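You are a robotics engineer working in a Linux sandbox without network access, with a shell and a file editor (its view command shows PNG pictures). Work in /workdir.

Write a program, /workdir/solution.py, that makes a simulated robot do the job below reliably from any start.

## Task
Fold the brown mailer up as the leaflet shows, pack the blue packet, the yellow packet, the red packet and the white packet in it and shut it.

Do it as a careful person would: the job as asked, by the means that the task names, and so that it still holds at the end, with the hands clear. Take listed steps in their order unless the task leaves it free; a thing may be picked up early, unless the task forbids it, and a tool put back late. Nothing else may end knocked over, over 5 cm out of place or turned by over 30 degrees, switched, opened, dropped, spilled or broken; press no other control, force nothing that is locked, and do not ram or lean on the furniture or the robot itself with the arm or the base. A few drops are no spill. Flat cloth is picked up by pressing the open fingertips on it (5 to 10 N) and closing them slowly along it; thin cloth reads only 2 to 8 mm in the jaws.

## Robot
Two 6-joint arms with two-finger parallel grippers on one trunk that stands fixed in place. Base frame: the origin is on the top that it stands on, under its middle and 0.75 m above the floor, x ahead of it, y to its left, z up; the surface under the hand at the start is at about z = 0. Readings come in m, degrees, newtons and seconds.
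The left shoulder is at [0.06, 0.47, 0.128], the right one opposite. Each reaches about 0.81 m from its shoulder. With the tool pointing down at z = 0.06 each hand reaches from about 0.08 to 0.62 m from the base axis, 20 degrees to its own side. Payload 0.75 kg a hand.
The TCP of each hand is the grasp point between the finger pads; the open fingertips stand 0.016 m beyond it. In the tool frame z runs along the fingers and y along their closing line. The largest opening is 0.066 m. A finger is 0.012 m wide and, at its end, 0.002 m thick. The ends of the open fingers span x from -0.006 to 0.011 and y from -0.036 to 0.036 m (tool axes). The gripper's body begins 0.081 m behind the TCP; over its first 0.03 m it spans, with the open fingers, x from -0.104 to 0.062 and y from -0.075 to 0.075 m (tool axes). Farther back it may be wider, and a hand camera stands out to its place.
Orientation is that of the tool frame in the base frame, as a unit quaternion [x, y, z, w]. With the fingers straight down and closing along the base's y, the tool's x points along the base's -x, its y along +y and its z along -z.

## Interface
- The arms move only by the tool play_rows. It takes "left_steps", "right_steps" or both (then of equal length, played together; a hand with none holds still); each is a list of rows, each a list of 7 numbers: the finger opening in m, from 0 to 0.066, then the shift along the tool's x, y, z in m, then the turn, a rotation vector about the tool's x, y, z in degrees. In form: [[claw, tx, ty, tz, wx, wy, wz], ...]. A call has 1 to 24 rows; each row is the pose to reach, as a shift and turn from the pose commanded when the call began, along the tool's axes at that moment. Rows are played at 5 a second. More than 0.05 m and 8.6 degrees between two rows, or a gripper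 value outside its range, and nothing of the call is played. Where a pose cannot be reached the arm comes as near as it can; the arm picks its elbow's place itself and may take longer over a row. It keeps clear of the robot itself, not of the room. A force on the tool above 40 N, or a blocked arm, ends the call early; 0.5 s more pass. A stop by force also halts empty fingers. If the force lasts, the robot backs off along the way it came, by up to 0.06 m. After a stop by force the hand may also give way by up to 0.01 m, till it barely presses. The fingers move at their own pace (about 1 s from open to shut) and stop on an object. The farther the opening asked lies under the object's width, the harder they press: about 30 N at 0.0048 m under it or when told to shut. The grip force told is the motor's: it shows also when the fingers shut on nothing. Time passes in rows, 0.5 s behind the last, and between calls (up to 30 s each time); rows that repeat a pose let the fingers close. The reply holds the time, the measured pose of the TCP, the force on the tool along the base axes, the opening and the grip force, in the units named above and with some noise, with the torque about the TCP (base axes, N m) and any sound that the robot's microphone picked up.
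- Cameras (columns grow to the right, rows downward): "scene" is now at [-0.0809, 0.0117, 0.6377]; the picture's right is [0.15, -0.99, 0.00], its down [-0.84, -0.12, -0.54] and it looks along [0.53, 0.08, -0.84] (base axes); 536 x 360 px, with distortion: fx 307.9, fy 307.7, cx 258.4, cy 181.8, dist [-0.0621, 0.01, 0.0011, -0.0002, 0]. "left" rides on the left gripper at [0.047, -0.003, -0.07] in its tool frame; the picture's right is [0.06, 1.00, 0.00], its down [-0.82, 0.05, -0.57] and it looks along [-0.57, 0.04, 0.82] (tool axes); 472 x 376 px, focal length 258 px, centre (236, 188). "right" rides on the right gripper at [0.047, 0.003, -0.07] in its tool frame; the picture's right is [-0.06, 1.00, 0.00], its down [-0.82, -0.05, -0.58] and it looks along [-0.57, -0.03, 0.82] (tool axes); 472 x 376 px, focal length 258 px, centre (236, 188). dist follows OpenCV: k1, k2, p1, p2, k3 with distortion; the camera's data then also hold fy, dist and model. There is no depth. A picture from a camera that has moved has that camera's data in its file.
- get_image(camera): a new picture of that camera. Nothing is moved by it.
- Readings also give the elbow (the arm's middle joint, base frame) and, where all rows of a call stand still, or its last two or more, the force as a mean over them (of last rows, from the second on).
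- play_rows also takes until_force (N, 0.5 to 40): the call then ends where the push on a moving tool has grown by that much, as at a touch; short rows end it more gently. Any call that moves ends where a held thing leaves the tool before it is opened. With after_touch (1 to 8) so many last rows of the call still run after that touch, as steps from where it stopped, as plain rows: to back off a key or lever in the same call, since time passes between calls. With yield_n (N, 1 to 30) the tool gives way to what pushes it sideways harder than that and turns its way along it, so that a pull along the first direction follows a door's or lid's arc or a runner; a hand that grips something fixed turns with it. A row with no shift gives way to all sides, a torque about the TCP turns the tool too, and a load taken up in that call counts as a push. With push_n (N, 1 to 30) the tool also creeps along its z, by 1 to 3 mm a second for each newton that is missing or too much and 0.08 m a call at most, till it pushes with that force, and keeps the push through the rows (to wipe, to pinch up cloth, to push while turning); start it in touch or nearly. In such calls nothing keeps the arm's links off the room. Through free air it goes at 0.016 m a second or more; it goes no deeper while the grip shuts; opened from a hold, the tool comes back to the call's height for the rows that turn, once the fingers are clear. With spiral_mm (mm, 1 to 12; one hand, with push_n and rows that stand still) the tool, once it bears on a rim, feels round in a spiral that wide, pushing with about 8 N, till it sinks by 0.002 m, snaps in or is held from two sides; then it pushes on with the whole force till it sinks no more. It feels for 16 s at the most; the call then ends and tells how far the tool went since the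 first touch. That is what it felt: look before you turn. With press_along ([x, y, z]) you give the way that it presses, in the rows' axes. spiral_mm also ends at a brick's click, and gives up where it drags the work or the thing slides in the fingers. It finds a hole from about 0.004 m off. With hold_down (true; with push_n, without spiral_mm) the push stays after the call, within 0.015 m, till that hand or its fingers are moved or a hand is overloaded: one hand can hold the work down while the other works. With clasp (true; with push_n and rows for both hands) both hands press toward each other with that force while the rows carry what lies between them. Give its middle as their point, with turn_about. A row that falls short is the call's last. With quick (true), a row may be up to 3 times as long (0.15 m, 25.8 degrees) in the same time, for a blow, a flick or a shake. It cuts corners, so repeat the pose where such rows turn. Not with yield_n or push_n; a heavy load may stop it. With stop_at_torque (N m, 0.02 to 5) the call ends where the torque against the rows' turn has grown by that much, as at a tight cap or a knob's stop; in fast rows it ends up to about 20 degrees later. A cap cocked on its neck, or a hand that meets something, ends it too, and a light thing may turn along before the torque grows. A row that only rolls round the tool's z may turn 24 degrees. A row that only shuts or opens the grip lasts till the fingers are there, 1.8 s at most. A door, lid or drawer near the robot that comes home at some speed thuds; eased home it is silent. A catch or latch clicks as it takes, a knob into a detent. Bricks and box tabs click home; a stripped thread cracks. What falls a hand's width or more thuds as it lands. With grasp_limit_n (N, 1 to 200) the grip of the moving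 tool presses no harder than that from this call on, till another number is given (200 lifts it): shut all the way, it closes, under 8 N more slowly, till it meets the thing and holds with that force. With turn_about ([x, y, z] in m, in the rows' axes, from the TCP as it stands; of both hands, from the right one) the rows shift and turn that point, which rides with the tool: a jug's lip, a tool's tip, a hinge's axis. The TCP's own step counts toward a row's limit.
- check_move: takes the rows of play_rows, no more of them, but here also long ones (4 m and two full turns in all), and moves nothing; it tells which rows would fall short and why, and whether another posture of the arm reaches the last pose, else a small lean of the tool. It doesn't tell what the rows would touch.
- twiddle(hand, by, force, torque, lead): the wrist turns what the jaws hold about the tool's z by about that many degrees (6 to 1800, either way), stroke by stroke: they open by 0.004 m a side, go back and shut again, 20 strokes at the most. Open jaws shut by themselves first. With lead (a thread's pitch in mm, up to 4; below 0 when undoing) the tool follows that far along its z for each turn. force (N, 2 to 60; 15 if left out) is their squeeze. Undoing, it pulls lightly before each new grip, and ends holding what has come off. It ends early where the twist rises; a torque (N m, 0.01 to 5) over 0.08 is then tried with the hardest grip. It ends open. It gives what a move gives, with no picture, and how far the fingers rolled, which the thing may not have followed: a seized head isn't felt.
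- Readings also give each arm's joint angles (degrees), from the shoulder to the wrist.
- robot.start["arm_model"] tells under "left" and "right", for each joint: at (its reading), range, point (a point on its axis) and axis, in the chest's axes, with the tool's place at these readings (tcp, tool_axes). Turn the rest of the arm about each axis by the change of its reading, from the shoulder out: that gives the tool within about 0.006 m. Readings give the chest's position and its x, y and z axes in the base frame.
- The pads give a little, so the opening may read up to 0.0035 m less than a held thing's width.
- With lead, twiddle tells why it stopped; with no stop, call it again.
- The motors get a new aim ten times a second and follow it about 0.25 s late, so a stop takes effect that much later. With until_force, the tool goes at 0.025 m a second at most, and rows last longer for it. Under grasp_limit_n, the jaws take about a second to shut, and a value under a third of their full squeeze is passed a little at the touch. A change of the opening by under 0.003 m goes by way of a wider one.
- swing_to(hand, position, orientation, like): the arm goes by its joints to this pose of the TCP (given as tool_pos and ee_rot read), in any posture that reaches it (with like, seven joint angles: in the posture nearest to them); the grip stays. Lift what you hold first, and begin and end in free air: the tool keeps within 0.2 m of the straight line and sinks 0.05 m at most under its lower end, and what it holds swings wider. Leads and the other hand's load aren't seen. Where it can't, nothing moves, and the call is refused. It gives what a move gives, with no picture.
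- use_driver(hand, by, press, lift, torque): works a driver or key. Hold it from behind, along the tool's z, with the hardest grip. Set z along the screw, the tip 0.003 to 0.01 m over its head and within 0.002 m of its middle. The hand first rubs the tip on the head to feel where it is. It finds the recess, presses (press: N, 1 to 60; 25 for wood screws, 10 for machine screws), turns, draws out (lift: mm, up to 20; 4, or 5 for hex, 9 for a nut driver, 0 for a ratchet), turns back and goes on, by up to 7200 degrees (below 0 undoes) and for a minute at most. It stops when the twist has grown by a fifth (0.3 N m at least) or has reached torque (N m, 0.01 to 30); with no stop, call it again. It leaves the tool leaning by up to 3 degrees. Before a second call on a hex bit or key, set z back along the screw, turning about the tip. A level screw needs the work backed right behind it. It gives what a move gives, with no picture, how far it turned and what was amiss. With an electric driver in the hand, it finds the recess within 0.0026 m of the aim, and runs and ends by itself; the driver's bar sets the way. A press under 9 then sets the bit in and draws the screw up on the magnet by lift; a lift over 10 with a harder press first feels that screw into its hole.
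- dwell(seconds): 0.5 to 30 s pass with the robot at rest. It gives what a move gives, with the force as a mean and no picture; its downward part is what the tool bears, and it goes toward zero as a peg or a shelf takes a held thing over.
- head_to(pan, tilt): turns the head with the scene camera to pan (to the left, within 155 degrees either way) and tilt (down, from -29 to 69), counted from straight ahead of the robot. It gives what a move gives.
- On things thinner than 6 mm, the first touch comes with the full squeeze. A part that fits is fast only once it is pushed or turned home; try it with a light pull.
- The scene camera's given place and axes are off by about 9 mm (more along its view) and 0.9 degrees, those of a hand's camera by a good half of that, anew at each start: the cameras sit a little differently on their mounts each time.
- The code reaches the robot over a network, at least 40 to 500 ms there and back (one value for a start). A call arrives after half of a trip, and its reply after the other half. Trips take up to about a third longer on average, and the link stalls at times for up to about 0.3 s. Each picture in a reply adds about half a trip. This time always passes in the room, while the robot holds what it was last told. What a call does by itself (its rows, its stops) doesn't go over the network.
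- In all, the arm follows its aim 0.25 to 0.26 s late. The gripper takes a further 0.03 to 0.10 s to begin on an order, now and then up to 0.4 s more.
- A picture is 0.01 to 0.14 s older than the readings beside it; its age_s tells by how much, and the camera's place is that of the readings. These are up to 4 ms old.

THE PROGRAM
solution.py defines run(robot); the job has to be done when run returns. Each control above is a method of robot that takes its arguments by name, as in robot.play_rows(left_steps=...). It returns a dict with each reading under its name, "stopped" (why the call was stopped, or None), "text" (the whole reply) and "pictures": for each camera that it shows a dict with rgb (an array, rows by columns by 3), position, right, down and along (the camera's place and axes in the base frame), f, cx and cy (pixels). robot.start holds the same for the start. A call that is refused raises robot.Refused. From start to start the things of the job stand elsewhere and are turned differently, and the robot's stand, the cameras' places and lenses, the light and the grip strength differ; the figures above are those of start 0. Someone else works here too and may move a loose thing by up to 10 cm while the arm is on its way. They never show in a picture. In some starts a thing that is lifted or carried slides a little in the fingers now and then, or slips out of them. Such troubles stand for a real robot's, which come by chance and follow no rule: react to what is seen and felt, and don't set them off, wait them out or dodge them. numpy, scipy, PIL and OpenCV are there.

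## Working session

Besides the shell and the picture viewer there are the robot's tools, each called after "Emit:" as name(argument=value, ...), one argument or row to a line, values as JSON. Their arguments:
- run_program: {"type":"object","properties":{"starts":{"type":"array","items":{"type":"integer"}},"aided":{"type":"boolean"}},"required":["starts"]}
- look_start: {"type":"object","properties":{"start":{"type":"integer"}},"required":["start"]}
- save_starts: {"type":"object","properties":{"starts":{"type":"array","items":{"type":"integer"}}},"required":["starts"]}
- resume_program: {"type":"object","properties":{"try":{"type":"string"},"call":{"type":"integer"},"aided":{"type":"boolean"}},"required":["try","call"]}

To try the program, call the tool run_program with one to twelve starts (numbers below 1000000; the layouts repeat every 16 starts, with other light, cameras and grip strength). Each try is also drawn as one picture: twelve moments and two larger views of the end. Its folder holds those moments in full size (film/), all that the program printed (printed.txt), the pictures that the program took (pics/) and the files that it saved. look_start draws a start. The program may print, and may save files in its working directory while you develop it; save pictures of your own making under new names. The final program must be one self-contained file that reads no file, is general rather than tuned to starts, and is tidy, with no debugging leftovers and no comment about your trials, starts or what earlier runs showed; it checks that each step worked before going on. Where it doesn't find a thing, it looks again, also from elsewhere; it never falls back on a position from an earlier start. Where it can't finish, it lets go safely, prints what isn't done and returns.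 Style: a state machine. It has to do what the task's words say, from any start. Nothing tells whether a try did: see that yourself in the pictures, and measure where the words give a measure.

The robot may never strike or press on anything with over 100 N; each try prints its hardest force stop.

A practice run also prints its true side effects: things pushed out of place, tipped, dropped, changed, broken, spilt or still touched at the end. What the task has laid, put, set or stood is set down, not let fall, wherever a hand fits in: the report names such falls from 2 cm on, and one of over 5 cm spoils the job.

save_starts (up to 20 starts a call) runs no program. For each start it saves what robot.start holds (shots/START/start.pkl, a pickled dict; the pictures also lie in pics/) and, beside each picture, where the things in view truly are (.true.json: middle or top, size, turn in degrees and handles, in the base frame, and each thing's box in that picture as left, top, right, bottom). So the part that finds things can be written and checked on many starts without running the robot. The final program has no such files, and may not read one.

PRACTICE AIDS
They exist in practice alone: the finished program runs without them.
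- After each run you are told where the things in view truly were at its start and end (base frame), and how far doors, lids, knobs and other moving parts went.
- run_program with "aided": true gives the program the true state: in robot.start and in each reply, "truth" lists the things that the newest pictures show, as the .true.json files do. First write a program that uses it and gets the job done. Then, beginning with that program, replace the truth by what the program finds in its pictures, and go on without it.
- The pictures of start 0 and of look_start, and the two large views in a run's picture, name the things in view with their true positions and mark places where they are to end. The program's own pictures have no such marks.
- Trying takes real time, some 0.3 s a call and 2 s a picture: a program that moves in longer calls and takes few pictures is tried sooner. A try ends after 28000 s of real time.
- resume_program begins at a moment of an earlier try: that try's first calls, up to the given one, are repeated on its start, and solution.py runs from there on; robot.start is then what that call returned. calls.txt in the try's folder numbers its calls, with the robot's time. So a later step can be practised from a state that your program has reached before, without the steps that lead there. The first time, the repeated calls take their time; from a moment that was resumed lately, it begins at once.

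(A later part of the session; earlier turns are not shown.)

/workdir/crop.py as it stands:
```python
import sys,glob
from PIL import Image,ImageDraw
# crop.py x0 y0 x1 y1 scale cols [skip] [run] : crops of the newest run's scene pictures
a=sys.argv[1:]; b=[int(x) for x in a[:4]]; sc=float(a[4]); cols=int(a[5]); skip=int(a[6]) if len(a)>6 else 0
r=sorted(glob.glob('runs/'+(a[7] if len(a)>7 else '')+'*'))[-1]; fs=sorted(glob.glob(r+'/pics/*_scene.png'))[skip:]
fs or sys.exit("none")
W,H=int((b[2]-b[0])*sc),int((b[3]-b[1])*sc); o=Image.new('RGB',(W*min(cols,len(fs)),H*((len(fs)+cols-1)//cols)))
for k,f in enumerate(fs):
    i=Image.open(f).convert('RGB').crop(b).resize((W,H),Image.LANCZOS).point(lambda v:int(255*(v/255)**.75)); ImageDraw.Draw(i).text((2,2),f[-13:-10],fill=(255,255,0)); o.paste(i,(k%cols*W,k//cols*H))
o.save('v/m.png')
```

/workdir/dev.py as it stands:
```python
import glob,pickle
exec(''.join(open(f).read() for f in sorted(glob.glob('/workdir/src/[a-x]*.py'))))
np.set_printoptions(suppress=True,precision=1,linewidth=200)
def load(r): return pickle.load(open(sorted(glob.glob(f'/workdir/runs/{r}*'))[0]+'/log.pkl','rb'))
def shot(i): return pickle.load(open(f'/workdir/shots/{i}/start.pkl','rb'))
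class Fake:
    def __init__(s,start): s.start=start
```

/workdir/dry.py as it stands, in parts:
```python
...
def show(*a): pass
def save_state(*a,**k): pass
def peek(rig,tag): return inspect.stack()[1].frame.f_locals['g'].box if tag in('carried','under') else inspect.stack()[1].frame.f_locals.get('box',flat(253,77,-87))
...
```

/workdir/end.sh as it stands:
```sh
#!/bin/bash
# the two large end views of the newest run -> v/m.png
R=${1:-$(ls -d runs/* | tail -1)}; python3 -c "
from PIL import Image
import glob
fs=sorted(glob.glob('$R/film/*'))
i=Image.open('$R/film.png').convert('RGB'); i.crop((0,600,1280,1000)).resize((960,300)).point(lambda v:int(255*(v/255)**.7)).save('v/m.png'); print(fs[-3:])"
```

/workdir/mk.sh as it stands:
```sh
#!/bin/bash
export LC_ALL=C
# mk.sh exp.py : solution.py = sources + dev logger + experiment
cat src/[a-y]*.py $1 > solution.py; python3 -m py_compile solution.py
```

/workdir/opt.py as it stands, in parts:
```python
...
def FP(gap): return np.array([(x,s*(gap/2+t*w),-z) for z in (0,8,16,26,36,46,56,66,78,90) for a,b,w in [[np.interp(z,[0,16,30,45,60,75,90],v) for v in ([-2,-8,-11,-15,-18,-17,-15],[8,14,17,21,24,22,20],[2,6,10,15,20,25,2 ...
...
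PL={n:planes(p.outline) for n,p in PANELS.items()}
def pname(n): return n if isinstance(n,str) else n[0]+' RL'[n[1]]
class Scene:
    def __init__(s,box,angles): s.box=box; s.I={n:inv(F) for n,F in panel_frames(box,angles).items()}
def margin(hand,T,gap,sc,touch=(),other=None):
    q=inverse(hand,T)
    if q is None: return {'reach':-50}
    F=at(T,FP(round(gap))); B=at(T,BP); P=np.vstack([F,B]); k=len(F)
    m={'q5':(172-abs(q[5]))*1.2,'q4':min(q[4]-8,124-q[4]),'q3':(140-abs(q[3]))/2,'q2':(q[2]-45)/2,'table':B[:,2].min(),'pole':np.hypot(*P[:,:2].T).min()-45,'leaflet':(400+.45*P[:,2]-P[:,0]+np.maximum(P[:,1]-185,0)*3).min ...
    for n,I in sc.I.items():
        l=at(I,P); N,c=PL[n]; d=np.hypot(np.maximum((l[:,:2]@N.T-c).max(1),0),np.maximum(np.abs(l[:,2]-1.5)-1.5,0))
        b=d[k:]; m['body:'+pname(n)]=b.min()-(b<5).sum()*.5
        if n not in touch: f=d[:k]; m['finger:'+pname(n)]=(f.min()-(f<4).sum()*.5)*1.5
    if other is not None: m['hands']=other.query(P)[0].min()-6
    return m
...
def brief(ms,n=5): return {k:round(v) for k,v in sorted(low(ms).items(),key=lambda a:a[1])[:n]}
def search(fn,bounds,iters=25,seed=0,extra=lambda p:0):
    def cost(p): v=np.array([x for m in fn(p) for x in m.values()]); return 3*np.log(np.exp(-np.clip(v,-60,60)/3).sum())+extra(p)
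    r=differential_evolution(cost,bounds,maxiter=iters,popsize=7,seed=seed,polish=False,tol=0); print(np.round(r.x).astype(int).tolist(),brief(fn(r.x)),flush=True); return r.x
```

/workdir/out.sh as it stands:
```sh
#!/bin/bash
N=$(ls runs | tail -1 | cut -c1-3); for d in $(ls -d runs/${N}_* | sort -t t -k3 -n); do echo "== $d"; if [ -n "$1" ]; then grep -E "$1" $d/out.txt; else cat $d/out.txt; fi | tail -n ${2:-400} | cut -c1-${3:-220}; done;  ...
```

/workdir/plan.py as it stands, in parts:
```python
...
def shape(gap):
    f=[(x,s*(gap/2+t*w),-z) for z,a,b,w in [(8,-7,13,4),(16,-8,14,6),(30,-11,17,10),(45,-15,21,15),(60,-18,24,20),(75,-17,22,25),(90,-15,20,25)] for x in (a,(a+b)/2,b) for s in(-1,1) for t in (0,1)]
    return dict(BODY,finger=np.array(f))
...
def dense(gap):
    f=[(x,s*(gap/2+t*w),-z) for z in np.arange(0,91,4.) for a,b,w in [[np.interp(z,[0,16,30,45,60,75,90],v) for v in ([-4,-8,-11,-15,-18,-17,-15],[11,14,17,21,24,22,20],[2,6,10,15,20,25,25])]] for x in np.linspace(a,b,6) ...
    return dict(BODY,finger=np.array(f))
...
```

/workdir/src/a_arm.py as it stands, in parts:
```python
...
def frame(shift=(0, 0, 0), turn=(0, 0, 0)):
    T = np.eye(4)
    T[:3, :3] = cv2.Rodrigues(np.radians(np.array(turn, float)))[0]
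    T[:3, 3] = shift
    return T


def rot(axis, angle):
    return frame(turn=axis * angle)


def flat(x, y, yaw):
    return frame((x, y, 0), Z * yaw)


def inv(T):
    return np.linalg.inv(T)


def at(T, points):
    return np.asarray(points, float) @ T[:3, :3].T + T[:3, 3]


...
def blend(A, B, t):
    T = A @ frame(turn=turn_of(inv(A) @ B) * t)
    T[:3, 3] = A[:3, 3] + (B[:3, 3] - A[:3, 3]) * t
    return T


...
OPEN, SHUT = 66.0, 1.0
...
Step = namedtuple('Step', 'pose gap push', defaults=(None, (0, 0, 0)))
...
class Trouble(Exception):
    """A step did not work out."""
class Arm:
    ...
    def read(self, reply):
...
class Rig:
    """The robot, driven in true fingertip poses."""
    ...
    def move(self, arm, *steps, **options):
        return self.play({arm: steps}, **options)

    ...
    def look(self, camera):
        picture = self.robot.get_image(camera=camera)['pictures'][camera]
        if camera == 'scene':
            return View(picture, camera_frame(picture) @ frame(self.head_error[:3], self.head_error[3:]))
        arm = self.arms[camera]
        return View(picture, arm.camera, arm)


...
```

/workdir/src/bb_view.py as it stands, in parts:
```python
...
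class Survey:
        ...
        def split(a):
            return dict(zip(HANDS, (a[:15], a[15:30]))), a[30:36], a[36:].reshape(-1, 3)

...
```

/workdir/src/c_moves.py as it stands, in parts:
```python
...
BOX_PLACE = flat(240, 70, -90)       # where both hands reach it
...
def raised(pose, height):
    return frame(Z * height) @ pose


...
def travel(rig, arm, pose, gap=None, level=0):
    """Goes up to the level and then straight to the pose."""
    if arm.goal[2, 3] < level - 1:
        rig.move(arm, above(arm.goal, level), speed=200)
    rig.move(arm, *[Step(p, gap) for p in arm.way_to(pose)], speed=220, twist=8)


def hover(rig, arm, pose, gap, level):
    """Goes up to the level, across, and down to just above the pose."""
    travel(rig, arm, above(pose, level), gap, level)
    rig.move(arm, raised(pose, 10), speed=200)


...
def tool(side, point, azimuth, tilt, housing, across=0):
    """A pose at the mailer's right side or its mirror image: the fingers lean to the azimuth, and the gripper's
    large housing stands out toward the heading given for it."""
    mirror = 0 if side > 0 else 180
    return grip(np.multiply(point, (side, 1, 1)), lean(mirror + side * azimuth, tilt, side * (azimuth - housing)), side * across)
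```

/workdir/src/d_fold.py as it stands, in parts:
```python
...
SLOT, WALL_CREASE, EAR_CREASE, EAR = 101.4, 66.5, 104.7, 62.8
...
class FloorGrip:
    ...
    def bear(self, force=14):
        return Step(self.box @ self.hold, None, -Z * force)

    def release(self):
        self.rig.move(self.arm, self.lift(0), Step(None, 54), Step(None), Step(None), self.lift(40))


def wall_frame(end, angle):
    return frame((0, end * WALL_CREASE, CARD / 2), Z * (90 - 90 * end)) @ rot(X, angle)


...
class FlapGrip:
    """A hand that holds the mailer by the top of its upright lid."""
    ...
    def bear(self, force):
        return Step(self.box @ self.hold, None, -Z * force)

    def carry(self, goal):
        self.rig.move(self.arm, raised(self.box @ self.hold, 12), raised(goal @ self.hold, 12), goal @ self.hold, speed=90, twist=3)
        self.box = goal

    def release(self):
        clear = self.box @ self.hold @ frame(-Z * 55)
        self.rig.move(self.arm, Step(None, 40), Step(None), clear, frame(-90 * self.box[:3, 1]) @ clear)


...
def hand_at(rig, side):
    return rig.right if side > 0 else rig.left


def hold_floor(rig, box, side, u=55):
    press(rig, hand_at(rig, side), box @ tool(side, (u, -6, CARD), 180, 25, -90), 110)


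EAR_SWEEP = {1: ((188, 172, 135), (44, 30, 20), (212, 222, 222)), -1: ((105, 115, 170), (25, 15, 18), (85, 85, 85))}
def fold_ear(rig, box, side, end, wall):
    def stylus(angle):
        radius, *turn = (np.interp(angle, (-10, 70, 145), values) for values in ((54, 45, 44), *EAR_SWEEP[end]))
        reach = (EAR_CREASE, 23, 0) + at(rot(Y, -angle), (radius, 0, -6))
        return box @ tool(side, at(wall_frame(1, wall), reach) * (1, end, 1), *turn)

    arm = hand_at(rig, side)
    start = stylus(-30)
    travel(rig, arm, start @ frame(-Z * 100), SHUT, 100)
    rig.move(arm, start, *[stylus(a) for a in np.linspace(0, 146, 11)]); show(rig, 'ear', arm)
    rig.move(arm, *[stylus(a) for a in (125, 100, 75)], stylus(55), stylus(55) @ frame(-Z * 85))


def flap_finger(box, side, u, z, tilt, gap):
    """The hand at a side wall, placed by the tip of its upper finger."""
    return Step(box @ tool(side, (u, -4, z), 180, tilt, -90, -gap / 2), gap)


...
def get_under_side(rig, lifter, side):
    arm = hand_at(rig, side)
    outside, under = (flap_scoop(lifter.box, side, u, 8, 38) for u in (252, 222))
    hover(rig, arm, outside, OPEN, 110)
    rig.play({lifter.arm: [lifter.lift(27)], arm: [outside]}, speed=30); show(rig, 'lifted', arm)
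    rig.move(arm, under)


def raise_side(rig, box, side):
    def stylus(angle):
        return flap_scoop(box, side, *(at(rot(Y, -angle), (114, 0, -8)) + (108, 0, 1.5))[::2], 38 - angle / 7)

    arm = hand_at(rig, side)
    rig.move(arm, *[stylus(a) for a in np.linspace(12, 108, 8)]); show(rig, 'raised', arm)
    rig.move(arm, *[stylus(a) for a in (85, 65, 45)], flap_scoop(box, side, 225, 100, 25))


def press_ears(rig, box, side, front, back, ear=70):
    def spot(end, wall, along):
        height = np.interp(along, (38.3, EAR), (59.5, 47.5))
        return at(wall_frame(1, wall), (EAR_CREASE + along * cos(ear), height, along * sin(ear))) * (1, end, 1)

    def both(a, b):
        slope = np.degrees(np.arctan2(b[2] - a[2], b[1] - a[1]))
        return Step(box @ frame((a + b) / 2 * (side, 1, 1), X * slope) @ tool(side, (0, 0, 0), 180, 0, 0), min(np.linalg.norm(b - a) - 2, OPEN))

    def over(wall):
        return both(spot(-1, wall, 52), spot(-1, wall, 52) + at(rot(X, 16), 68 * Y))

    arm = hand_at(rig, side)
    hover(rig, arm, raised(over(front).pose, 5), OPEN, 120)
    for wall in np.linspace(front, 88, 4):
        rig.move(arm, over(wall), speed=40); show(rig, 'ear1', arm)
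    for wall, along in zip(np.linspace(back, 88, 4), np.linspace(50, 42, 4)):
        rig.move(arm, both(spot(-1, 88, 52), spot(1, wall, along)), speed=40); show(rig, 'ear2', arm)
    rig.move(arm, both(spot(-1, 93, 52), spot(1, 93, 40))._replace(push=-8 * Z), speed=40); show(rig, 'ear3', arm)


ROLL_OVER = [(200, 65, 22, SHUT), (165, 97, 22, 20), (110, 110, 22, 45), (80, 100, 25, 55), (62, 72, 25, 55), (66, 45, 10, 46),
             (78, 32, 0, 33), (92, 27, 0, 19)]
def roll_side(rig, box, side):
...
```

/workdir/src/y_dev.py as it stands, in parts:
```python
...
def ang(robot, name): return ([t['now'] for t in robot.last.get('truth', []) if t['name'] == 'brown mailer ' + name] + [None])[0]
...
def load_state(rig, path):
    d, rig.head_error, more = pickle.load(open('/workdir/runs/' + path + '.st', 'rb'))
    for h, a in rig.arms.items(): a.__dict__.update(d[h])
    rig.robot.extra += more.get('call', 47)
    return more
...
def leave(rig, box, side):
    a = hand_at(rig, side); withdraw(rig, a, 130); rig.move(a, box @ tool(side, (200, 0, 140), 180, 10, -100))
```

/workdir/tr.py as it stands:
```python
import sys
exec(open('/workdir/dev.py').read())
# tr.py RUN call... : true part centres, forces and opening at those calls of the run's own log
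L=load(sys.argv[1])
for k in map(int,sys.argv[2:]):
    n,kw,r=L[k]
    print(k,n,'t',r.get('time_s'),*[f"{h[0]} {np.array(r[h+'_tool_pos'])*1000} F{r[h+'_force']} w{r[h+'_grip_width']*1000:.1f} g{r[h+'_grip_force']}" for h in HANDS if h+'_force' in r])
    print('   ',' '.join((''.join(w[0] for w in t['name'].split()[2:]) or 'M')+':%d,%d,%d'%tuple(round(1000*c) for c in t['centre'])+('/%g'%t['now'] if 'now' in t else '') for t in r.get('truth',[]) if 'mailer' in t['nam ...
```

```bash
cd /workdir
python3 - <<'E'
s=open('src/d_fold.py').read()
a=s.index('def press_ears'); b=s.index('ROLL_OVER')
s=s[:a]+'''def press_ears(rig, box, side):
    def rods(end, wall, height=0, force=0):
        _, v, z = at(wall_frame(1, wall), (0, 53, 50))
        pose = box @ tool(side, (EAR_CREASE + 2, end * v, z + height), 180, 62, 180) @ frame((-11, 0, 16))
        return Step(pose, SHUT if end else min(2 * v - 6, OPEN), -Z * force)

    arm = hand_at(rig, side)
    hover(rig, arm, rods(-1, 65, 5).pose, SHUT, 100)
    for end in (-1, 1):
        rig.move(arm, rods(end, 65, 10), *[rods(end, a) for a in (65, 75, 85)], rods(end, 78, 15), speed=70); show(rig, 'ear1', arm)
    rig.move(arm, rods(0, 72, 12), Step(None), Step(None), *[rods(0, a, 0, 3) for a in (72, 78, 84, 88)], speed=40); show(rig, 'ear2', arm)
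    rig.move(arm, rods(0, 92, 0, 12)); show(rig, 'ear3', arm)


'''+s[b:]
s=s.replace('''        radius, *turn = (np.interp(angle, (-10, 70, 145), values) for values in ((54, 45, 44), *EAR_SWEEP[end]))
        reach = (EAR_CREASE, 23, 0) +''','''        radius, height, *turn = (np.interp(angle, (-10, 70, 145), values) for values in ((54, 45, 44), (24, 19, 14), *EAR_SWEEP[end]))
        reach = (EAR_CREASE, height, 0) +''').replace("np.linspace(0, 146, 11)]); show(rig, 'ear'","np.linspace(0, 174, 12)]); show(rig, 'ear'").replace("(125, 100, 75)], stylus(55), stylus(55) @","(150, 125, 100, 80)], stylus(62), stylus(62) @")
open('src/d_fold.py','w').write(s)
E
cat > ex/e14.py <<'E'
def main(robot):
    rig = Rig(robot); L, R = rig.left, rig.right; box = load_state(rig, '043_start0/walls')['box']; leave(rig, box, -1); travel(rig, R, BOX_PLACE @ tool(1, (260, 0, 140), 180, 10, 180), None, 140)
    g = FlapGrip(rig, -1, box, 71); g.carry(BOX_PLACE); g.release(); box = peek(rig, 'carried'); save_state(rig, 'carried', box=box)
    for side in (1, -1):
        hold_floor(rig, box, -side)
        for end in (-1, 1): fold_ear(rig, box, side, end, 67 if end > 0 else 70)
        leave(rig, box, -side); box = peek(rig, 'ears')
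    save_state(rig, 'ears', box=box)
    g = FlapGrip(rig, -1, box, 67); get_under_side(rig, g, 1); rig.move(L, g.bear(3), speed=40); g.release(); box = peek(rig, 'under')
    hold_floor(rig, box, -1); box = peek(rig, 'held'); raise_side(rig, box, 1); leave(rig, box, -1)
    box = peek(rig, 'raised'); save_state(rig, 'raised', box=box)
    press_ears(rig, box, -1); box = peek(rig, 'pressed'); save_state(rig, 'pressed', box=box)
    roll_side(rig, box, 1)
E
sed -i 's/np.linspace(12, 108, 8)/np.linspace(12, 98, 8)/; s/(85, 65, 45)\], flap_scoop/(80, 60, 38)], flap_scoop/' src/d_fold.py
python3 dry.py ex/e14.py "dict(back=70,front=74)" | grep -v "finger:flap"; ./mk.sh ex/e14.py
```

```text
[('travel', 615), ('fold_ear', 777), ('main', 6)] {'right pole': 41}
[('fold_ear', 778), ('main', 6)] {'right pole': 48}
[('fold_ear', 778), ('main', 6)] {'right leaflet': 2}
```

Emit:
resume_program(
  try="043_start0",
  call=77,
  aided=true,
)

```text
start 0: the program ran to its end; ended at 196 s after 26 calls; force stops 1, the hardest at 40 N; side effects: sample box right back ear is still touched; picture: runs/051_start0/film.png
truly, at the start (base frame, m): brown mailer middle [0.141, 0.218, 0.002], turned -96.0 degrees; blue packet middle [0.536, 0.188, 0.008], turned -158.0 degrees; brown mailer inside top [0.145, 0.217, 0.003], turned -96.0 degrees; yellow packet middle [0.277, -0.032, 0.008], turned -87.0 degrees; red packet middle [0.482, 0.345, 0.008], turned 49.0 degrees; white packet middle [0.112, -0.126, 0.008], turned -33.0 degrees; leaflet middle [0.494, -0.56, 0.133], turned -90.0 degrees; large grey hook middle [0.301, -0.376, 0.005], turned -10.0 degrees; brown mailer left back ear middle [0.251, 0.342, 0.002], turned to 0.0 degrees (shut 90.0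, open 0.0); brown mailer left lid wing middle [0.348, 0.319, 0.002], turned to 0.0 degrees (shut 90.0, open 0.0); brown mailer left wall top middle [0.158, 0.392, 0.002], turned to 0.0 degrees (shut 90.0, open 0.0); brown mailer left outer wall middle [0.155, 0.357, 0.002], turned to 0.0 degrees (shut 90.0, open 0.0); brown mailer left inner wall middle [0.162, 0.426, 0.002], turned to 0.0 degrees (shut 90.0, open 0.0); white neck cover middle [0.275, -0.26, 0.007], turned -78.0 degrees; brown mailer back wall middle [0.239, 0.208, 0.002], turned to -0.0 degrees (shut 90.0, open 0.0); brown mailer lid middle [0.335, 0.199, 0.002], turned to -0.0 degrees (shut 90.0, open 0.0)
truly, at the end (base frame, m): brown mailer middle [0.248, 0.075, 0.002], turned -88.0 degrees; brown mailer inside top [0.252, 0.075, 0.003], turned -88.0 degrees; yellow packet middle [0.385, -0.276, 0.008], turned -88.0 degrees; red packet middle [0.482, 0.345, 0.008], turned 49.0 degrees; white packet middle [0.196, -0.307, 0.016], turned 180.0 degrees; brown mailer right back ear middle [0.312, -0.05, 0.037], turned to 42.3 degrees (shut 90.0, open 0.0); brown mailer right outer wall middle [0.254, -0.065, 0.002], turned to 0.4 degrees (shut 90.0, open 0.0); brown mailer right wall top middle [0.255, -0.1, 0.002], turned to 0.1 degrees (shut 90.0, open 0.0); brown mailer left outer wall middle [0.243, 0.214, 0.002], turned to 0.3 degrees (shut 90.0, open 0.0); brown mailer right inner wall middle [0.257, -0.134, 0.002], turned to -0.0 degrees (shut 90.0, open 0.0); brown mailer front wall middle [0.17, 0.071, 0.031], turned to 68.1 degrees (shut 90.0, open 0.0); brown mailer left front ear middle [0.161, 0.206, 0.028], turned to -9.5 degrees (shut 90.0, open 0.0); brown mailer right lid wing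 middle [0.367, -0.041, 0.122], turned to -1.2 degrees (shut 90.0, open 0.0); brown mailer back wall middle [0.326, 0.078, 0.031], turned to 68.7 degrees (shut 90.0, open 0.0); brown mailer left back ear middle [0.321, 0.212, 0.029], turned to -1.2 degrees (shut 90.0, open 0.0); brown mailer right front ear middle [0.203, -0.033, 0.041], turned to 88.1 degrees (shut 90.0, open 0.0)
truly, parts that move: brown mailer left back ear turns from 90 (shut) to 0 (open) degrees: 0 at the start, -1.3 to 0 on the way, -1.2 at the end; brown mailer left lid wing turns from 90 (shut) to 0 (open) degrees: 0 at the start, 0 to 0.6 on the way, 0.6 at the end; brown mailer left wall top turns from 90 (shut) to 0 (open) degrees: 0 at the start, 0 to 0.2 on the way, 0.2 at the end; brown mailer left outer wall turns from 90 (shut) to 0 (open) degrees: 0 at the start, 0 to 0.3 on the way, 0.3 at the end; brown mailer left inner wall turns from 90 (shut) to 0 (open) degrees: 0 at the start, 0 to 0.1 on the way, 0.1 at the end; brown mailer back wall turns from 90 (shut) to 0 (open) degrees: -0 at the start, -0 to 71.6 on the way, 68.7 at the end; brown mailer lid turns from 90 (shut) to 0 (open) degrees: -0 at the start, -0 to 0.6 on the way, 0 at the end; brown mailer right front ear turns from 90 (shut) to 0 (open) degrees: 2 at the start, 2 to 172 on the way, 88.1 at the end
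```

```bash
cd /workdir && ./out.sh
```

```text
== runs/051_start0
7 flap l e-1,-2,-1 F-0,0,3 w1.9 M250,132,2/-81/0 bw=72 fw=76 rfe=2
10 carried M245,73,2/-90/0
STATE carried call 91
19 ear r e4,-2,0 F-0,-10,2 w0.0 fw=68 lfe=-10 rfe=172
STOP 22 stopped in row 12 (left hand): the force on the tool passed its limit at 40 N (the readings are from after the stop); the commanded pose is now the measured one
EXC Trouble('stopped in row 12 (left hand): the force on the tool passed its limit at 40 N (the readings are from after the stop); the commanded pose is now the measured one') [('main', 938), ('fold_ear', 778), ('move', 
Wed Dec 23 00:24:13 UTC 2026
```

```bash
cd /workdir && python3 tr.py 051 22 | head -1; python3 - <<'E'
exec(open('/workdir/opt.py').read())
box=flat(245,73,-90)
for a in (0,16,32,47,63,79):
    radius, height, *turn = (np.interp(a, (-10, 70, 145), v) for v in ((54, 45, 44), (24, 19, 14), *EAR_SWEEP[1]))
    T=box@tool(1,at(wall_frame(1,67),(EAR_CREASE, height, 0) + at(rot(Y, -a), (radius, 0, -6))),*turn)
    P=at(T,dense(1)['finger'])
    l=at(inv(box@wall_frame(1,70)),P)-(EAR_CREASE,0,0); r=np.hypot(l[:,0],l[:,2]); ang=np.degrees(np.arctan2(l[:,2],l[:,0]))
    ok=(r<62.8)&(l[:,1]<np.interp(r,(38,62.8),(60,47.5)))
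    k=np.argmax(np.where(ok,ang,-99)); print(a,'contact r,h,ang',round(r[k]),round(l[k,1]),round(ang[k]),brief([margin('right',T,1,Scene(box,{'back':w}),[('back ear',1)]) for w in (70,)],3),brief([margin('right',T,1,Scene(box,{'back':78}),[('back ear',1)])],1))
E
```

```text
22 play_rows t 196.2 l [232.8 141.3  15.6] F[-0.2, -1.3, 0.7] w0.0 g0.1 r [312.1 -74.3  45.9] F[9.2, 8.0, -5.0] w0.0 g23.6
0 contact r,h,ang 60 35 8 {'q4': 30, 'finger:outerR': 30, 'body:wingR': 32} {'q4': 30}
16 contact r,h,ang 61 34 22 {'body:wingR': 15, 'q4': 25, 'finger:outerR': 28} {'body:wingR': 24}
32 contact r,h,ang 62 33 36 {'body:wingR': 14, 'q4': 22, 'finger:outerR': 35} {'body:wingR': 3}
47 contact r,h,ang 63 32 48 {'body:wingR': 13, 'q4': 20, 'q2': 36} {'body:wingR': 0}
63 contact r,h,ang 46 24 64 {'body:wingR': 11, 'q4': 20, 'q2': 34} {'body:wingR': 2}
79 contact r,h,ang 46 22 80 {'q4': 20, 'body:wingR': 22, 'q2': 33} {'body:wingR': 1}
```

```bash
cd /workdir && cat > o1.py <<'E'
exec(open('/workdir/opt.py').read())
import sys; seed=int(sys.argv[1]); box=flat(242,70,-90); K=(-30,10,50,145)
A=(-35,-10,5,20,35,50,70,110,170)
SC={(s,a,w):Scene(box,{'front':70,'back':w,('front ear',s):88,('back ear',s):max(a,0)}) for s in (1,-1) for a in A for w in (66,78)}
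def fn(p):
    o=[]
    for a in A:
        radius,h,az,tilt,hs=(np.interp(a,K,v) for v in ((p[12],p[13],42,44),(24,22,19,14),p[:4],p[4:8],p[8:12]))
        pt=at(wall_frame(1,68),(EAR_CREASE,h,0)+at(rot(Y,-a),(radius,0,-6)))
        for s,hd,w in ((1,'right',66),(-1,'left',78)): o.append(margin(hd,box@tool(s,pt,az,tilt,hs),1,SC[s,a,w],[('back ear',s)]*(a>-30)+[('front ear',s),'back']*(a>60)))
        if a>0:
            l=at(inv(wall_frame(1,70))@tool(1,pt,az,tilt,hs),FP(1))-(EAR_CREASE,0,0); r=np.hypot(l[:,0],l[:,2]); ang=np.degrees(np.arctan2(l[:,2],l[:,0]))
            end=(r>57)&(r<70)&(l[:,1]<52); inn=(r<55)&(l[:,1]<52)
            if end.any() and inn.any(): o.append({'edge%d'%a:30-2*(ang[end].max()-ang[inn].max())})
    return o
search(fn,[(120,230)]*2+[(100,200)]*2+[(25,55)]*3+[(10,30)]+[(170,270)]*4+[(38,54)]*2,45,seed,extra=lambda p:(np.abs(np.diff(p[8:12])).sum()+np.abs(np.diff(p[:4])).sum())*.01)
E
(python3 o1.py 1 > v/a.txt & python3 o1.py 2 > v/b.txt; wait); cat v/a.txt v/b.txt
```

```text
[196, 197, 142, 112, 39, 42, 27, 27, 239, 216, 222, 239, 53, 54] {'body:wingL': 9, 'body:lid': 10, 'q5': 10, 'q4': 11, 'body:front earR': 12}
[193, 187, 182, 106, 44, 44, 35, 30, 225, 206, 174, 171, 52, 42] {'q4': 8, 'finger:back earR': 11, 'body:lid': 13, 'body:wingL': 15, 'q5': 15}
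```

```bash
cd /workdir && python3 - <<'E'
s=open('o1.py').read()
s=s.replace("K=(-30,10,50,145)","K=(-30,20,60,100,170)").replace("A=(-35,-10,5,20,35,50,70,110,170)","A=(-35,-10,20,40,60,73,86,100,135,170)")
s=s.replace("((p[12],p[13],42,44),(24,22,19,14),p[:4],p[4:8],p[8:12])","((46,42,42,44,44),(36,28,20,16,14),p[:5],p[5:10],p[10:15])").replace("(66,78)","(66,75)").replace("'left',78","'left',75").replace("if a>0:","if a>25:")
s=s[:s.index('search(fn')]+"G=[190,185,180,165,120, 56,56,48,25,26, 185,185,195,225,230]; W=[15]*3+[25,20]+[6,6,10,10,8]+[25]*5\nsearch(fn,[(g-w,g+w) for g,w in zip(G,W)],35,seed,extra=lambda p:(np.abs(np.diff(p[10:15])).sum()+np.abs(np.diff(p[:5])).sum())*.01)\n"
open('o1.py','w').write(s)
E
(python3 o1.py 1 > v/a.txt & python3 o1.py 2 > v/b.txt; wait); cat v/a.txt v/b.txt
```

```text
[184, 190, 186, 151, 101, 54, 53, 56, 16, 24, 204, 198, 199, 238, 242] {'finger:back earR': 11, 'leaflet': 12, 'body:wingL': 14, 'q4': 14, 'body:lid': 14}
[179, 179, 182, 158, 117, 54, 54, 53, 22, 28, 184, 183, 200, 237, 240] {'leaflet': 12, 'finger:back earR': 13, 'body:front earR': 13, 'body:front earL': 13, 'body:wingL': 13}
```

```bash
cd /workdir && python3 - <<'E'
s=open('src/d_fold.py').read()
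a=s.index('EAR_SWEEP'); b=s.index('def flap_finger')
s=s[:a]+'''# Ear angle; the fingertips' distance from the ear's crease and from the floor; azimuth, tilt and housing.
EAR_SWEEP = {1: np.array([(-35, 46, 37, 179, 54, 184), (20, 42, 28, 179, 54, 184), (60, 42, 20, 182, 53, 200),
                          (100, 44, 16, 158, 22, 237), (170, 44, 14, 117, 28, 240)]),
             -1: np.array([(-35, 46, 30, 115, 25, 95), (60, 44, 20, 120, 15, 90), (170, 44, 14, 170, 18, 85)])}


def fold_ear(rig, box, side, end, wall):
    def stylus(angle):
        radius, height, *turn = (np.interp(angle, EAR_SWEEP[end][:, 0], values) for values in EAR_SWEEP[end].T[1:])
        reach = (EAR_CREASE, height, 0) + at(rot(Y, -angle), (radius, 0, -6))
        return box @ tool(side, at(wall_frame(1, wall), reach) * (1, end, 1), *turn)

    arm = hand_at(rig, side)
    start = stylus(-35)
    travel(rig, arm, start @ frame(-Z * 90), SHUT, 100)
    rig.move(arm, start, *[stylus(a) for a in np.linspace(0, 174, 12)]); show(rig, 'ear', arm)
    rig.move(arm, *[stylus(a) for a in (150, 125, 100, 85)], raised(stylus(80), 80))


'''+s[b:]
open('src/d_fold.py','w').write(s)
s=open('ex/e14.py').read().split('\n')
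s[1:3]=["    rig = Rig(robot); L, R = rig.left, rig.right; box = load_state(rig, '051_start0/carried')['box']"]
open('ex/e18.py','w').write('\n'.join(s))
E
python3 dry.py ex/e18.py "dict(back=70,front=74)" | grep -v "finger:flap"; ./mk.sh ex/e18.py
```

```text
[('travel', 615), ('fold_ear', 780), ('main', 5)] {'right pole': 44}
[('fold_ear', 781), ('main', 5)] {'right pole': 48}
[('fold_ear', 781), ('main', 5)] {'right leaflet': -6}
```

Emit:
resume_program(
  try="051_start0",
  call=91,
  aided=true,
)

```text
start 0: the program ran to its end; ended at 187 s after 13 calls; force stops 1, the hardest at 54 N; side effects: sample box right front ear is still touched; picture: runs/052_start0/film.png
truly, at the start (base frame, m): brown mailer middle [0.141, 0.218, 0.002], turned -96.0 degrees; blue packet middle [0.536, 0.188, 0.008], turned -158.0 degrees; brown mailer inside top [0.145, 0.217, 0.003], turned -96.0 degrees; yellow packet middle [0.277, -0.032, 0.008], turned -87.0 degrees; red packet middle [0.482, 0.345, 0.008], turned 49.0 degrees; white packet middle [0.112, -0.126, 0.008], turned -33.0 degrees; leaflet middle [0.494, -0.56, 0.133], turned -90.0 degrees; large grey hook middle [0.301, -0.376, 0.005], turned -10.0 degrees; brown mailer left back ear middle [0.251, 0.342, 0.002], turned to 0.0 degrees (shut 90.0, open 0.0); brown mailer left lid wing middle [0.348, 0.319, 0.002], turned to 0.0 degrees (shut 90.0, open 0.0); brown mailer left wall top middle [0.158, 0.392, 0.002], turned to 0.0 degrees (shut 90.0, open 0.0); brown mailer left outer wall middle [0.155, 0.357, 0.002], turned to 0.0 degrees (shut 90.0, open 0.0); brown mailer left inner wall middle [0.162, 0.426, 0.002], turned to 0.0 degrees (shut 90.0, open 0.0); white neck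 cover middle [0.275, -0.26, 0.007], turned -78.0 degrees; brown mailer back wall middle [0.239, 0.208, 0.002], turned to -0.0 degrees (shut 90.0, open 0.0); brown mailer lid middle [0.335, 0.199, 0.002], turned to -0.0 degrees (shut 90.0, open 0.0)
truly, at the end (base frame, m): brown mailer middle [0.247, 0.077, 0.002], turned -90.0 degrees; brown mailer inside top [0.251, 0.077, 0.003], turned -90.0 degrees; yellow packet middle [0.385, -0.276, 0.008], turned -88.0 degrees; red packet middle [0.482, 0.345, 0.008], turned 49.0 degrees; white packet middle [0.196, -0.307, 0.016], turned 180.0 degrees; brown mailer right front ear middle [0.211, -0.031, 0.031], turned to 84.6 degrees (shut 90.0, open 0.0); brown mailer right outer wall middle [0.247, -0.063, 0.002], turned to 0.2 degrees (shut 90.0, open 0.0); brown mailer right wall top middle [0.247, -0.098, 0.002], turned to 0.2 degrees (shut 90.0, open 0.0); brown mailer left outer wall middle [0.247, 0.217, 0.002], turned to 0.4 degrees (shut 90.0, open 0.0); brown mailer front wall middle [0.181, 0.077, 0.033], turned to 91.6 degrees (shut 90.0, open 0.0); brown mailer right inner wall middle [0.247, -0.132, 0.002], turned to 0.0 degrees (shut 90.0, open 0.0); brown mailer back wall middle [0.325, 0.077, 0.031], turned to 69.5 degrees (shut 90.0, open 0.0); brown mailer left back ear middle [0.325, 0.212, 0.03], turned to -1.2 degrees (shut 90.0, open 0.0); brown mailer right back ear middle [0.324, -0.058, 0.03], turned to -0.3 degrees (shut 90.0, open 0.0); brown mailer left inner wall middle [0.247, 0.286, 0.002], turned to 0.0 degrees (shut 90.0, open 0.0); brown mailer right lid wing middle [0.359, -0.044, 0.123], turned to 0.2 degrees (shut 90.0, open 0.0)
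truly, parts that move: brown mailer left back ear turns from 90 (shut) to 0 (open) degrees: 0 at the start, -1.3 to 0 on the way, -1.2 at the end; brown mailer left lid wing turns from 90 (shut) to 0 (open) degrees: 0 at the start, 0 to 0.6 on the way, 0.6 at the end; brown mailer left wall top turns from 90 (shut) to 0 (open) degrees: 0 at the start, 0 to 0.2 on the way, 0.1 at the end; brown mailer left outer wall turns from 90 (shut) to 0 (open) degrees: 0 at the start, 0 to 0.4 on the way, 0.4 at the end; brown mailer left inner wall turns from 90 (shut) to 0 (open) degrees: 0 at the start, 0 to 0.1 on the way, 0 at the end; brown mailer back wall turns from 90 (shut) to 0 (open) degrees: -0 at the start, -0 to 71.6 on the way, 69.5 at the end; brown mailer lid turns from 90 (shut) to 0 (open) degrees: -0 at the start, -0 to 0.6 on the way, 0 at the end; brown mailer right front ear turns from 90 (shut) to 0 (open) degrees: 2 at the start, 2 to 84.7 on the way, 84.6 at the end
```

```bash
cd /workdir && ./out.sh
```

```text
== runs/052_start0
STOP 9 stopped in row 14 (right hand): the force on the tool passed its limit at 54 N (the readings are from after the stop); the commanded pose is now the measured one
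EXC Trouble('stopped in row 14 (right hand): the force on the tool passed its limit at 54 N (the readings are from after the stop); the commanded pose is now the measured one') [('main', 940), ('fold_ear', 781), ('move',
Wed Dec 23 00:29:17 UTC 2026
```

```bash
cd /workdir && python3 tr.py 052 8 9 | cut -c1-250; python3 -c "
exec(open('dev.py').read()); print(load('052')[9][2]['text'][:600])"; ./end.sh
```

```text
8 play_rows t 184.1 l [230.8 142.1  14. ] F[-2.0, 5.4, 23.9] w0.0 g20.8 r [ 88.4 -77.6 115.4] F[1.7, -9.3, -1.8] w0.0 g23.6
    M:245,73,2 low:245,213,2/0 fw:171,73,32/76.2 lfe:166,208,30/-9.5 lwt:245,248,2/0.2 bw:322,74,31/71 rfe:173,-62,31/2 lbe:322,209,30/-1.2 liw:245,283,2/0.1 llw:353,194,124/0.6 l:353,74,123/0
9 play_rows t 187.3 l [231.8 142.8  14.5] F[1.0, 0.4, 1.6] w0.0 g20.3 r [202.2 -39.   48.2] F[2.4, 6.5, 1.6] w0.0 g0.0
    M:247,77,2 rfe:211,-31,31/84.7 row:247,-63,2/0.2 rwt:247,-98,2/0.2 low:247,217,2/0.4 fw:181,77,33/91.6 lfe:176,211,32/-9.5 riw:247,-132,2/0 bw:325,77,31/69.5 lwt:247,252,2/0.1 lbe:325,212,30/-1.2 rbe:324,-58,30/-0.3
time_s: 187.3
left_tool_pos: [0.2318, 0.1428, 0.0145]
left_ee_rot: [0.979, -0.032, 0.0, 0.204]
left_force: [1.0, 0.4, 1.6]
left_wrist_torque: [0.18, 0.21, -0.17]
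left_grip_width: 0.0
left_grip_force: 20.3
left_joint angles: [54.9, 7.6, 0.0, 129.5, 31.5, 27.3, -155.1]
left_elbow: [0.117, 0.3892, 0.4181]
right_tool_pos: [0.2022, -0.039, 0.0482]
right_ee_rot: [-0.015, 0.991, 0.103, 0.085]
right_force: [2.4, 6.5, 1.6]
right_wrist_torque: [-0.13, 0.11, -0.06]
right_grip_width: 0.0
right_grip_force: 0.0
right_joint angles: [74.4, 17.7, 0.0, 103.4, -8.4, 45.0, 77.9]
right_elbow: [0.1, -0.328, 0.3961]
['runs/052_start0/film/09_181s.png', 'runs/052_start0/film/10_181s.png', 'runs/052_start0/film/11_187s.png']
```

View /workdir/v/m.png

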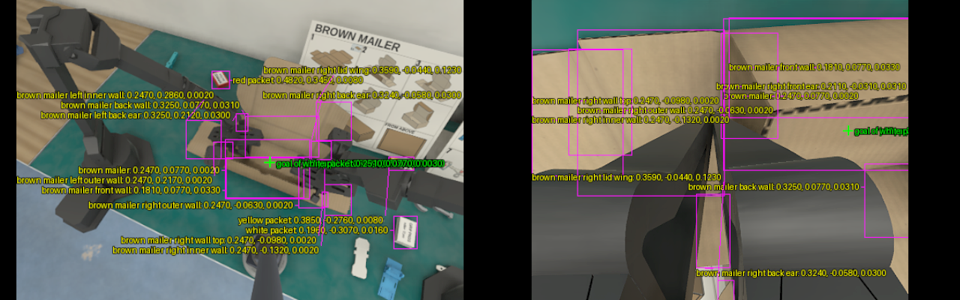

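```bash
cd /workdir && python3 - <<'E'
s=open('opt.py').read()
s=s.replace("        if n not in touch:","        if n in touch and SHAFT: f=l[48:k]; g=d[48:k]; m['shaft:'+pname(n)]=(g.min()-(g<2).sum()*.3)*SHAFT+6\n        if n not in touch:").replace("def pname","SHAFT=0\ndef pname")
open('opt.py','w').write(s)
E
cat > o1.py <<'E'
exec(open('/workdir/opt.py').read())
import sys; end=int(sys.argv[1]); box=flat(242,70,-90); K=(-35,20,60,100,170); SHAFT=2
A=(-35,-10,20,40,60,73,86,100,135,170); me,ot=('back','front')[::end]
SC={(s,a,w):Scene(box,{ot:70,me:w,(ot+' ear',s):88*(end>0),(me+' ear',s):max(a,0)+3}) for s in (1,-1) for a in A for w in (66,73)}
def fn(p):
    o=[]
    for a in A:
        radius,h,az,tilt,hs=(np.interp(a,K,v) for v in ((46,42,42,44,44),(36,28,20,16,14),p[:5],p[5:10],p[10:15]))
        pt=at(wall_frame(1,68),(EAR_CREASE,h,0)+at(rot(Y,-a),(radius,0,-6)))*(1,end,1)
        for s,hd,w in ((1,'right',66),(-1,'left',73)):
            m=margin(hd,box@tool(s,pt,az,tilt,hs),1,SC[s,a,w],[(me+' ear',s)]*(a>-30)+[(ot+' ear',s),me]*(a>60))
            o.append({k:v for k,v in m.items() if a>30 or 'shaft' not in k})
    return o
G=[179,179,182,158,117,54,54,53,25,28,184,183,200,237,240] if end>0 else [170,175,185,195,215,45,45,35,30,25,160,160,160,160,155]
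W=[20]*3+[25,25]+[12,12,15,10,10]+[25]*5
search(fn,[(g-w,g+w) for g,w in zip(G,W)],40,0,extra=lambda p:(np.abs(np.diff(p[10:15])).sum()+np.abs(np.diff(p[:5])).sum()+np.abs(np.diff(p[5:10])).sum())*.01)
E
(python3 o1.py 1 > v/a.txt & python3 o1.py -1 > v/b.txt; wait); cat v/a.txt v/b.txt
```

```text
[186, 186, 183, 160, 97, 49, 48, 53, 21, 22, 208, 197, 196, 239, 241] {'finger:back earR': 14, 'q4': 15, 'leaflet': 15, 'body:wingL': 15, 'body:lid': 16}
[188, 194, 196, 199, 198, 47, 47, 49, 33, 26, 183, 179, 179, 180, 180] {'finger:front earR': 11, 'q3': 15, 'q4': 15, 'finger:front earL': 17, 'shaft:front earR': 18}
```

```bash
cd /workdir && python3 - <<'E'
s=open('src/d_fold.py').read()
a=s.index('EAR_SWEEP ='); b=s.index('def fold_ear')
s=s[:a]+'''EAR_SWEEP = {1: np.array([(-38, 46, 37, 186, 50, 204), (20, 42, 28, 186, 50, 196), (60, 42, 20, 183, 53, 196),
                          (100, 44, 16, 160, 22, 239), (170, 44, 14, 102, 23, 241)]),
             -1: np.array([(-42, 46, 38, 182, 47, 180), (20, 42, 28, 194, 47, 180), (60, 42, 20, 196, 47, 180),
                           (100, 44, 16, 199, 33, 180), (170, 44, 14, 200, 26, 180)])}


'''+s[b:]
s=s.replace("start = stylus(-35)","start = stylus(EAR_SWEEP[end][0, 0])")
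open('src/d_fold.py','w').write(s)
E
python3 dry.py ex/e18.py "dict(back=70,front=74)" | grep -v "finger:flap"; ./mk.sh ex/e18.py
```

```text
[('travel', 615), ('fold_ear', 781), ('main', 5)] {'right jump': array([ 67., -16., 146.,  79.,  17., -93.])}
[('fold_ear', 782), ('main', 5)] {'right leaflet': -10}
```

Emit:
resume_program(
  try="051_start0",
  call=91,
  aided=true,
)

```text
start 0: the program ran to its end; ended at 196 s after 15 calls; force stops 1, the hardest at 47 N; side effects: sample box is still touched; sample box lid is still touched; sample box right dust is still touched; picture: runs/053_start0/film.png
truly, at the start (base frame, m): brown mailer middle [0.141, 0.218, 0.002], turned -96.0 degrees; blue packet middle [0.536, 0.188, 0.008], turned -158.0 degrees; brown mailer inside top [0.145, 0.217, 0.003], turned -96.0 degrees; yellow packet middle [0.277, -0.032, 0.008], turned -87.0 degrees; red packet middle [0.482, 0.345, 0.008], turned 49.0 degrees; white packet middle [0.112, -0.126, 0.008], turned -33.0 degrees; leaflet middle [0.494, -0.56, 0.133], turned -90.0 degrees; large grey hook middle [0.301, -0.376, 0.005], turned -10.0 degrees; brown mailer left back ear middle [0.251, 0.342, 0.002], turned to 0.0 degrees (shut 90.0, open 0.0); brown mailer left lid wing middle [0.348, 0.319, 0.002], turned to 0.0 degrees (shut 90.0, open 0.0); brown mailer left wall top middle [0.158, 0.392, 0.002], turned to 0.0 degrees (shut 90.0, open 0.0); brown mailer left outer wall middle [0.155, 0.357, 0.002], turned to 0.0 degrees (shut 90.0, open 0.0); brown mailer left inner wall middle [0.162, 0.426, 0.002], turned to 0.0 degrees (shut 90.0, open 0.0); white neck cover middle [0.275, -0.26, 0.007], turned -78.0 degrees; brown mailer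 back wall middle [0.239, 0.208, 0.002], turned to -0.0 degrees (shut 90.0, open 0.0); brown mailer lid middle [0.335, 0.199, 0.002], turned to -0.0 degrees (shut 90.0, open 0.0)
truly, at the end (base frame, m): brown mailer middle [0.234, 0.085, 0.002], turned -94.0 degrees; blue packet middle [0.536, 0.188, 0.008], turned -158.0 degrees; brown mailer inside top [0.238, 0.085, 0.004], turned -94.0 degrees; yellow packet middle [0.385, -0.276, 0.008], turned -88.0 degrees; red packet middle [0.482, 0.345, 0.008], turned 49.0 degrees; white packet middle [0.196, -0.307, 0.016], turned 180.0 degrees; brown mailer right back ear middle [0.274, -0.048, 0.031], turned to 32.6 degrees (shut 90.0, open 0.0); brown mailer left outer wall middle [0.243, 0.225, 0.002], turned to 0.7 degrees (shut 90.0, open 0.0); brown mailer front wall middle [0.158, 0.09, 0.032], turned to 71.8 degrees (shut 90.0, open 0.0); brown mailer back wall middle [0.298, 0.081, 0.034], turned to 95.2 degrees (shut 90.0, open 0.0); brown mailer right lid wing middle [0.296, -0.002, 0.134], turned to -126.1 degrees (shut 90.0, open 0.0); brown mailer right outer wall middle [0.225, -0.055, 0.002], turned to -1.2 degrees (shut 90.0, open 0.0); brown mailer left wall top middle [0.246, 0.26, 0.002], turned to 0.2 degrees (shut 90.0, open 0.0); brown mailer right wall top middle [0.223, -0.089, 0.002], turned to 1.1 degrees (shut 90.0, open 0.0); brown mailer lid middle [0.283, 0.083, 0.129], turned to 5.7 degrees (shut 90.0, open 0.0); brown mailer left lid wing middle [0.291, 0.203, 0.13], turned to -1.3 degrees (shut 90.0, open 0.0)
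truly, parts that move: brown mailer left back ear turns from 90 (shut) to 0 (open) degrees: 0 at the start, -1.2 to 0 on the way, -1.2 at the end; brown mailer left lid wing turns from 90 (shut) to 0 (open) degrees: 0 at the start, -1.3 to 0.6 on the way, -1.3 at the end; brown mailer left wall top turns from 90 (shut) to 0 (open) degrees: 0 at the start, 0 to 0.2 on the way, 0.2 at the end; brown mailer left outer wall turns from 90 (shut) to 0 (open) degrees: 0 at the start, 0 to 0.7 on the way, 0.7 at the end; brown mailer left inner wall turns from 90 (shut) to 0 (open) degrees: 0 at the start, 0 to 0.1 on the way, 0.1 at the end; brown mailer back wall turns from 90 (shut) to 0 (open) degrees: -0 at the start, -0 to 95.3 on the way, 95.2 at the end; brown mailer lid turns from 90 (shut) to 0 (open) degrees: -0 at the start, -0 to 5.7 on the way, 5.7 at the end; brown mailer tuck flap turns from 90 (shut) to 0 (open) degrees: -0.9 at the start, -0.9 to -0.9 on the way, -0.9 at the end
```

```bash
cd /workdir && ./out.sh
```

```text
== runs/053_start0
8 ear r e2,-2,-3 F-2,-9,3 w0.0 M245,73,2/-90/0 bw=71 fw=72 lfe=-10 rfe=171
STOP 11 stopped in row 23 (right hand): the force on the tool passed its limit at 47 N (the readings are from after the stop); the commanded pose is now the measured one
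EXC Trouble('stopped in row 23 (right hand): the force on the tool passed its limit at 47 N (the readings are from after the stop); the commanded pose is now the measured one') [('main', 941), ('fold_ear', 782), ('move',
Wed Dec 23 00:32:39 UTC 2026
```

```bash
cd /workdir && cat > ex/e19.py <<'E'
def main(robot):
    rig = Rig(robot); L, R = rig.left, rig.right; box = load_state(rig, '051_start0/carried')['box']
    hold_floor(rig, box, -1); mv = rig.move
    def slow(arm, *steps, **o):
        if len(steps) < 12: return mv(arm, *steps, **o)
        steps = [steps[0], blend(steps[0], steps[1], .4), blend(steps[0], steps[1], .7), *steps[1:6]]
        for k, s in enumerate(steps):
            mv(arm, s); show(rig, str(at(inv(box), R.tip).round()), R)
            if k in (0, 3, 5): rig.look('scene')
        raise Trouble('x')
    rig.move = slow; fold_ear(rig, box, 1, 1, 67)
E
./mk.sh ex/e19.py
```

```text
(no output)
```

Emit:
resume_program(
  try="051_start0",
  call=91,
  aided=true,
)

```text
start 0: the program ran to its end; ended at 190 s after 23 calls; force stops 0; side effects: sample box is still touched; sample box right back ear is still touched; picture: runs/054_start0/film.png
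truly, at the start (base frame, m): brown mailer middle [0.141, 0.218, 0.002], turned -96.0 degrees; blue packet middle [0.536, 0.188, 0.008], turned -158.0 degrees; brown mailer inside top [0.145, 0.217, 0.003], turned -96.0 degrees; yellow packet middle [0.277, -0.032, 0.008], turned -87.0 degrees; red packet middle [0.482, 0.345, 0.008], turned 49.0 degrees; white packet middle [0.112, -0.126, 0.008], turned -33.0 degrees; leaflet middle [0.494, -0.56, 0.133], turned -90.0 degrees; large grey hook middle [0.301, -0.376, 0.005], turned -10.0 degrees; brown mailer left back ear middle [0.251, 0.342, 0.002], turned to 0.0 degrees (shut 90.0, open 0.0); brown mailer left lid wing middle [0.348, 0.319, 0.002], turned to 0.0 degrees (shut 90.0, open 0.0); brown mailer left wall top middle [0.158, 0.392, 0.002], turned to 0.0 degrees (shut 90.0, open 0.0); brown mailer left outer wall middle [0.155, 0.357, 0.002], turned to 0.0 degrees (shut 90.0, open 0.0); brown mailer left inner wall middle [0.162, 0.426, 0.002], turned to 0.0 degrees (shut 90.0, open 0.0); white neck cover middle [0.275, -0.26, 0.007], turned -78.0 degrees; brown mailer back wall middle [0.239, 0.208, 0.002], turned to -0.0 degrees (shut 90.0, open 0.0); brown mailer lid middle [0.335, 0.199, 0.002], turned to -0.0 degrees (shut 90.0, open 0.0)
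truly, at the end (base frame, m): brown mailer middle [0.245, 0.073, 0.002], turned -90.0 degrees; brown mailer inside top [0.249, 0.073, 0.003], turned -90.0 degrees; yellow packet middle [0.385, -0.276, 0.008], turned -88.0 degrees; red packet middle [0.482, 0.345, 0.008], turned 49.0 degrees; white packet middle [0.196, -0.307, 0.016], turned 180.0 degrees; brown mailer right back ear middle [0.29, -0.044, 0.036], turned to 65.2 degrees (shut 90.0, open 0.0); brown mailer right outer wall middle [0.246, -0.067, 0.002], turned to 0.6 degrees (shut 90.0, open 0.0); brown mailer right wall top middle [0.246, -0.101, 0.002], turned to 0.2 degrees (shut 90.0, open 0.0); brown mailer left outer wall middle [0.245, 0.213, 0.002], turned to 0.0 degrees (shut 90.0, open 0.0); brown mailer front wall middle [0.171, 0.073, 0.032], turned to 76.2 degrees (shut 90.0, open 0.0); brown mailer right lid wing middle [0.333, -0.047, 0.129], turned to 0.2 degrees (shut 90.0, open 0.0); brown mailer right inner wall middle [0.246, -0.136, 0.003], turned to 0.0 degrees (shut 90.0, open 0.0); brown mailer back wall middle [0.317, 0.074, 0.033], turned to 80.5 degrees (shut 90.0, open 0.0); brown mailer left back ear middle [0.317, 0.208, 0.031], turned to -1.2 degrees (shut 90.0, open 0.0); brown mailer right front ear middle [0.173, -0.062, 0.031], turned to 2.0 degrees (shut 90.0, open 0.0); brown mailer left inner wall middle [0.245, 0.283, 0.002], turned to 0.1 degrees (shut 90.0, open 0.0)
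truly, parts that move: brown mailer left back ear turns from 90 (shut) to 0 (open) degrees: 0 at the start, -1.2 to 0 on the way, -1.2 at the end; brown mailer left lid wing turns from 90 (shut) to 0 (open) degrees: 0 at the start, 0 to 0.6 on the way, 0.6 at the end; brown mailer left wall top turns from 90 (shut) to 0 (open) degrees: 0 at the start, 0 to 0.2 on the way, 0.2 at the end; brown mailer left outer wall turns from 90 (shut) to 0 (open) degrees: 0 at the start, 0 to 0 on the way, 0 at the end; brown mailer left inner wall turns from 90 (shut) to 0 (open) degrees: 0 at the start, 0 to 0.1 on the way, 0.1 at the end; brown mailer back wall turns from 90 (shut) to 0 (open) degrees: -0 at the start, -0 to 80.5 on the way, 80.5 at the end; brown mailer lid turns from 90 (shut) to 0 (open) degrees: -0 at the start, -0 to -0 on the way, 0 at the end; brown mailer tuck flap turns from 90 (shut) to 0 (open) degrees: -0.9 at the start, -0.9 to -0.9 on the way, -0.9 at the end
```

```bash
cd /workdir && ./out.sh; python3 crop.py 330 80 500 250 1.9 3 1
```

```text
== runs/054_start0
9 [136. 109.  20.] r e-1,-0,-5 F-7,-7,3 w0.0 M245,73,2/-90/0 bw=71 fw=76 lfe=-10
11 [140. 101.  26.] r e2,0,-1 F11,6,-6 w0.0 
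12 [143.  93.  29.] r e2,0,1 F11,6,-6 w0.0 rbe=6
13 [146.  85.  31.] r e2,0,1 F10,7,-6 w0.0 rbe=12
15 [146.  75.  33.] r e3,-0,1 F10,7,-5 w0.0 bw=74 rbe=22
16 [142.  63.  35.] r e3,-1,1 F11,7,-6 w0.0 bw=79 rbe=30 rfe=2
18 [137.  54.  35.] r e5,-2,-0 F10,6,-6 w0.0 rbe=41
19 [129.  44.  34.] r e3,-1,-1 F8,6,-6 w0.0 rbe=65
EXC Trouble('x') [('main', 947), ('fold_ear', 782), ('slow', 946)]
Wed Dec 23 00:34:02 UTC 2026
```

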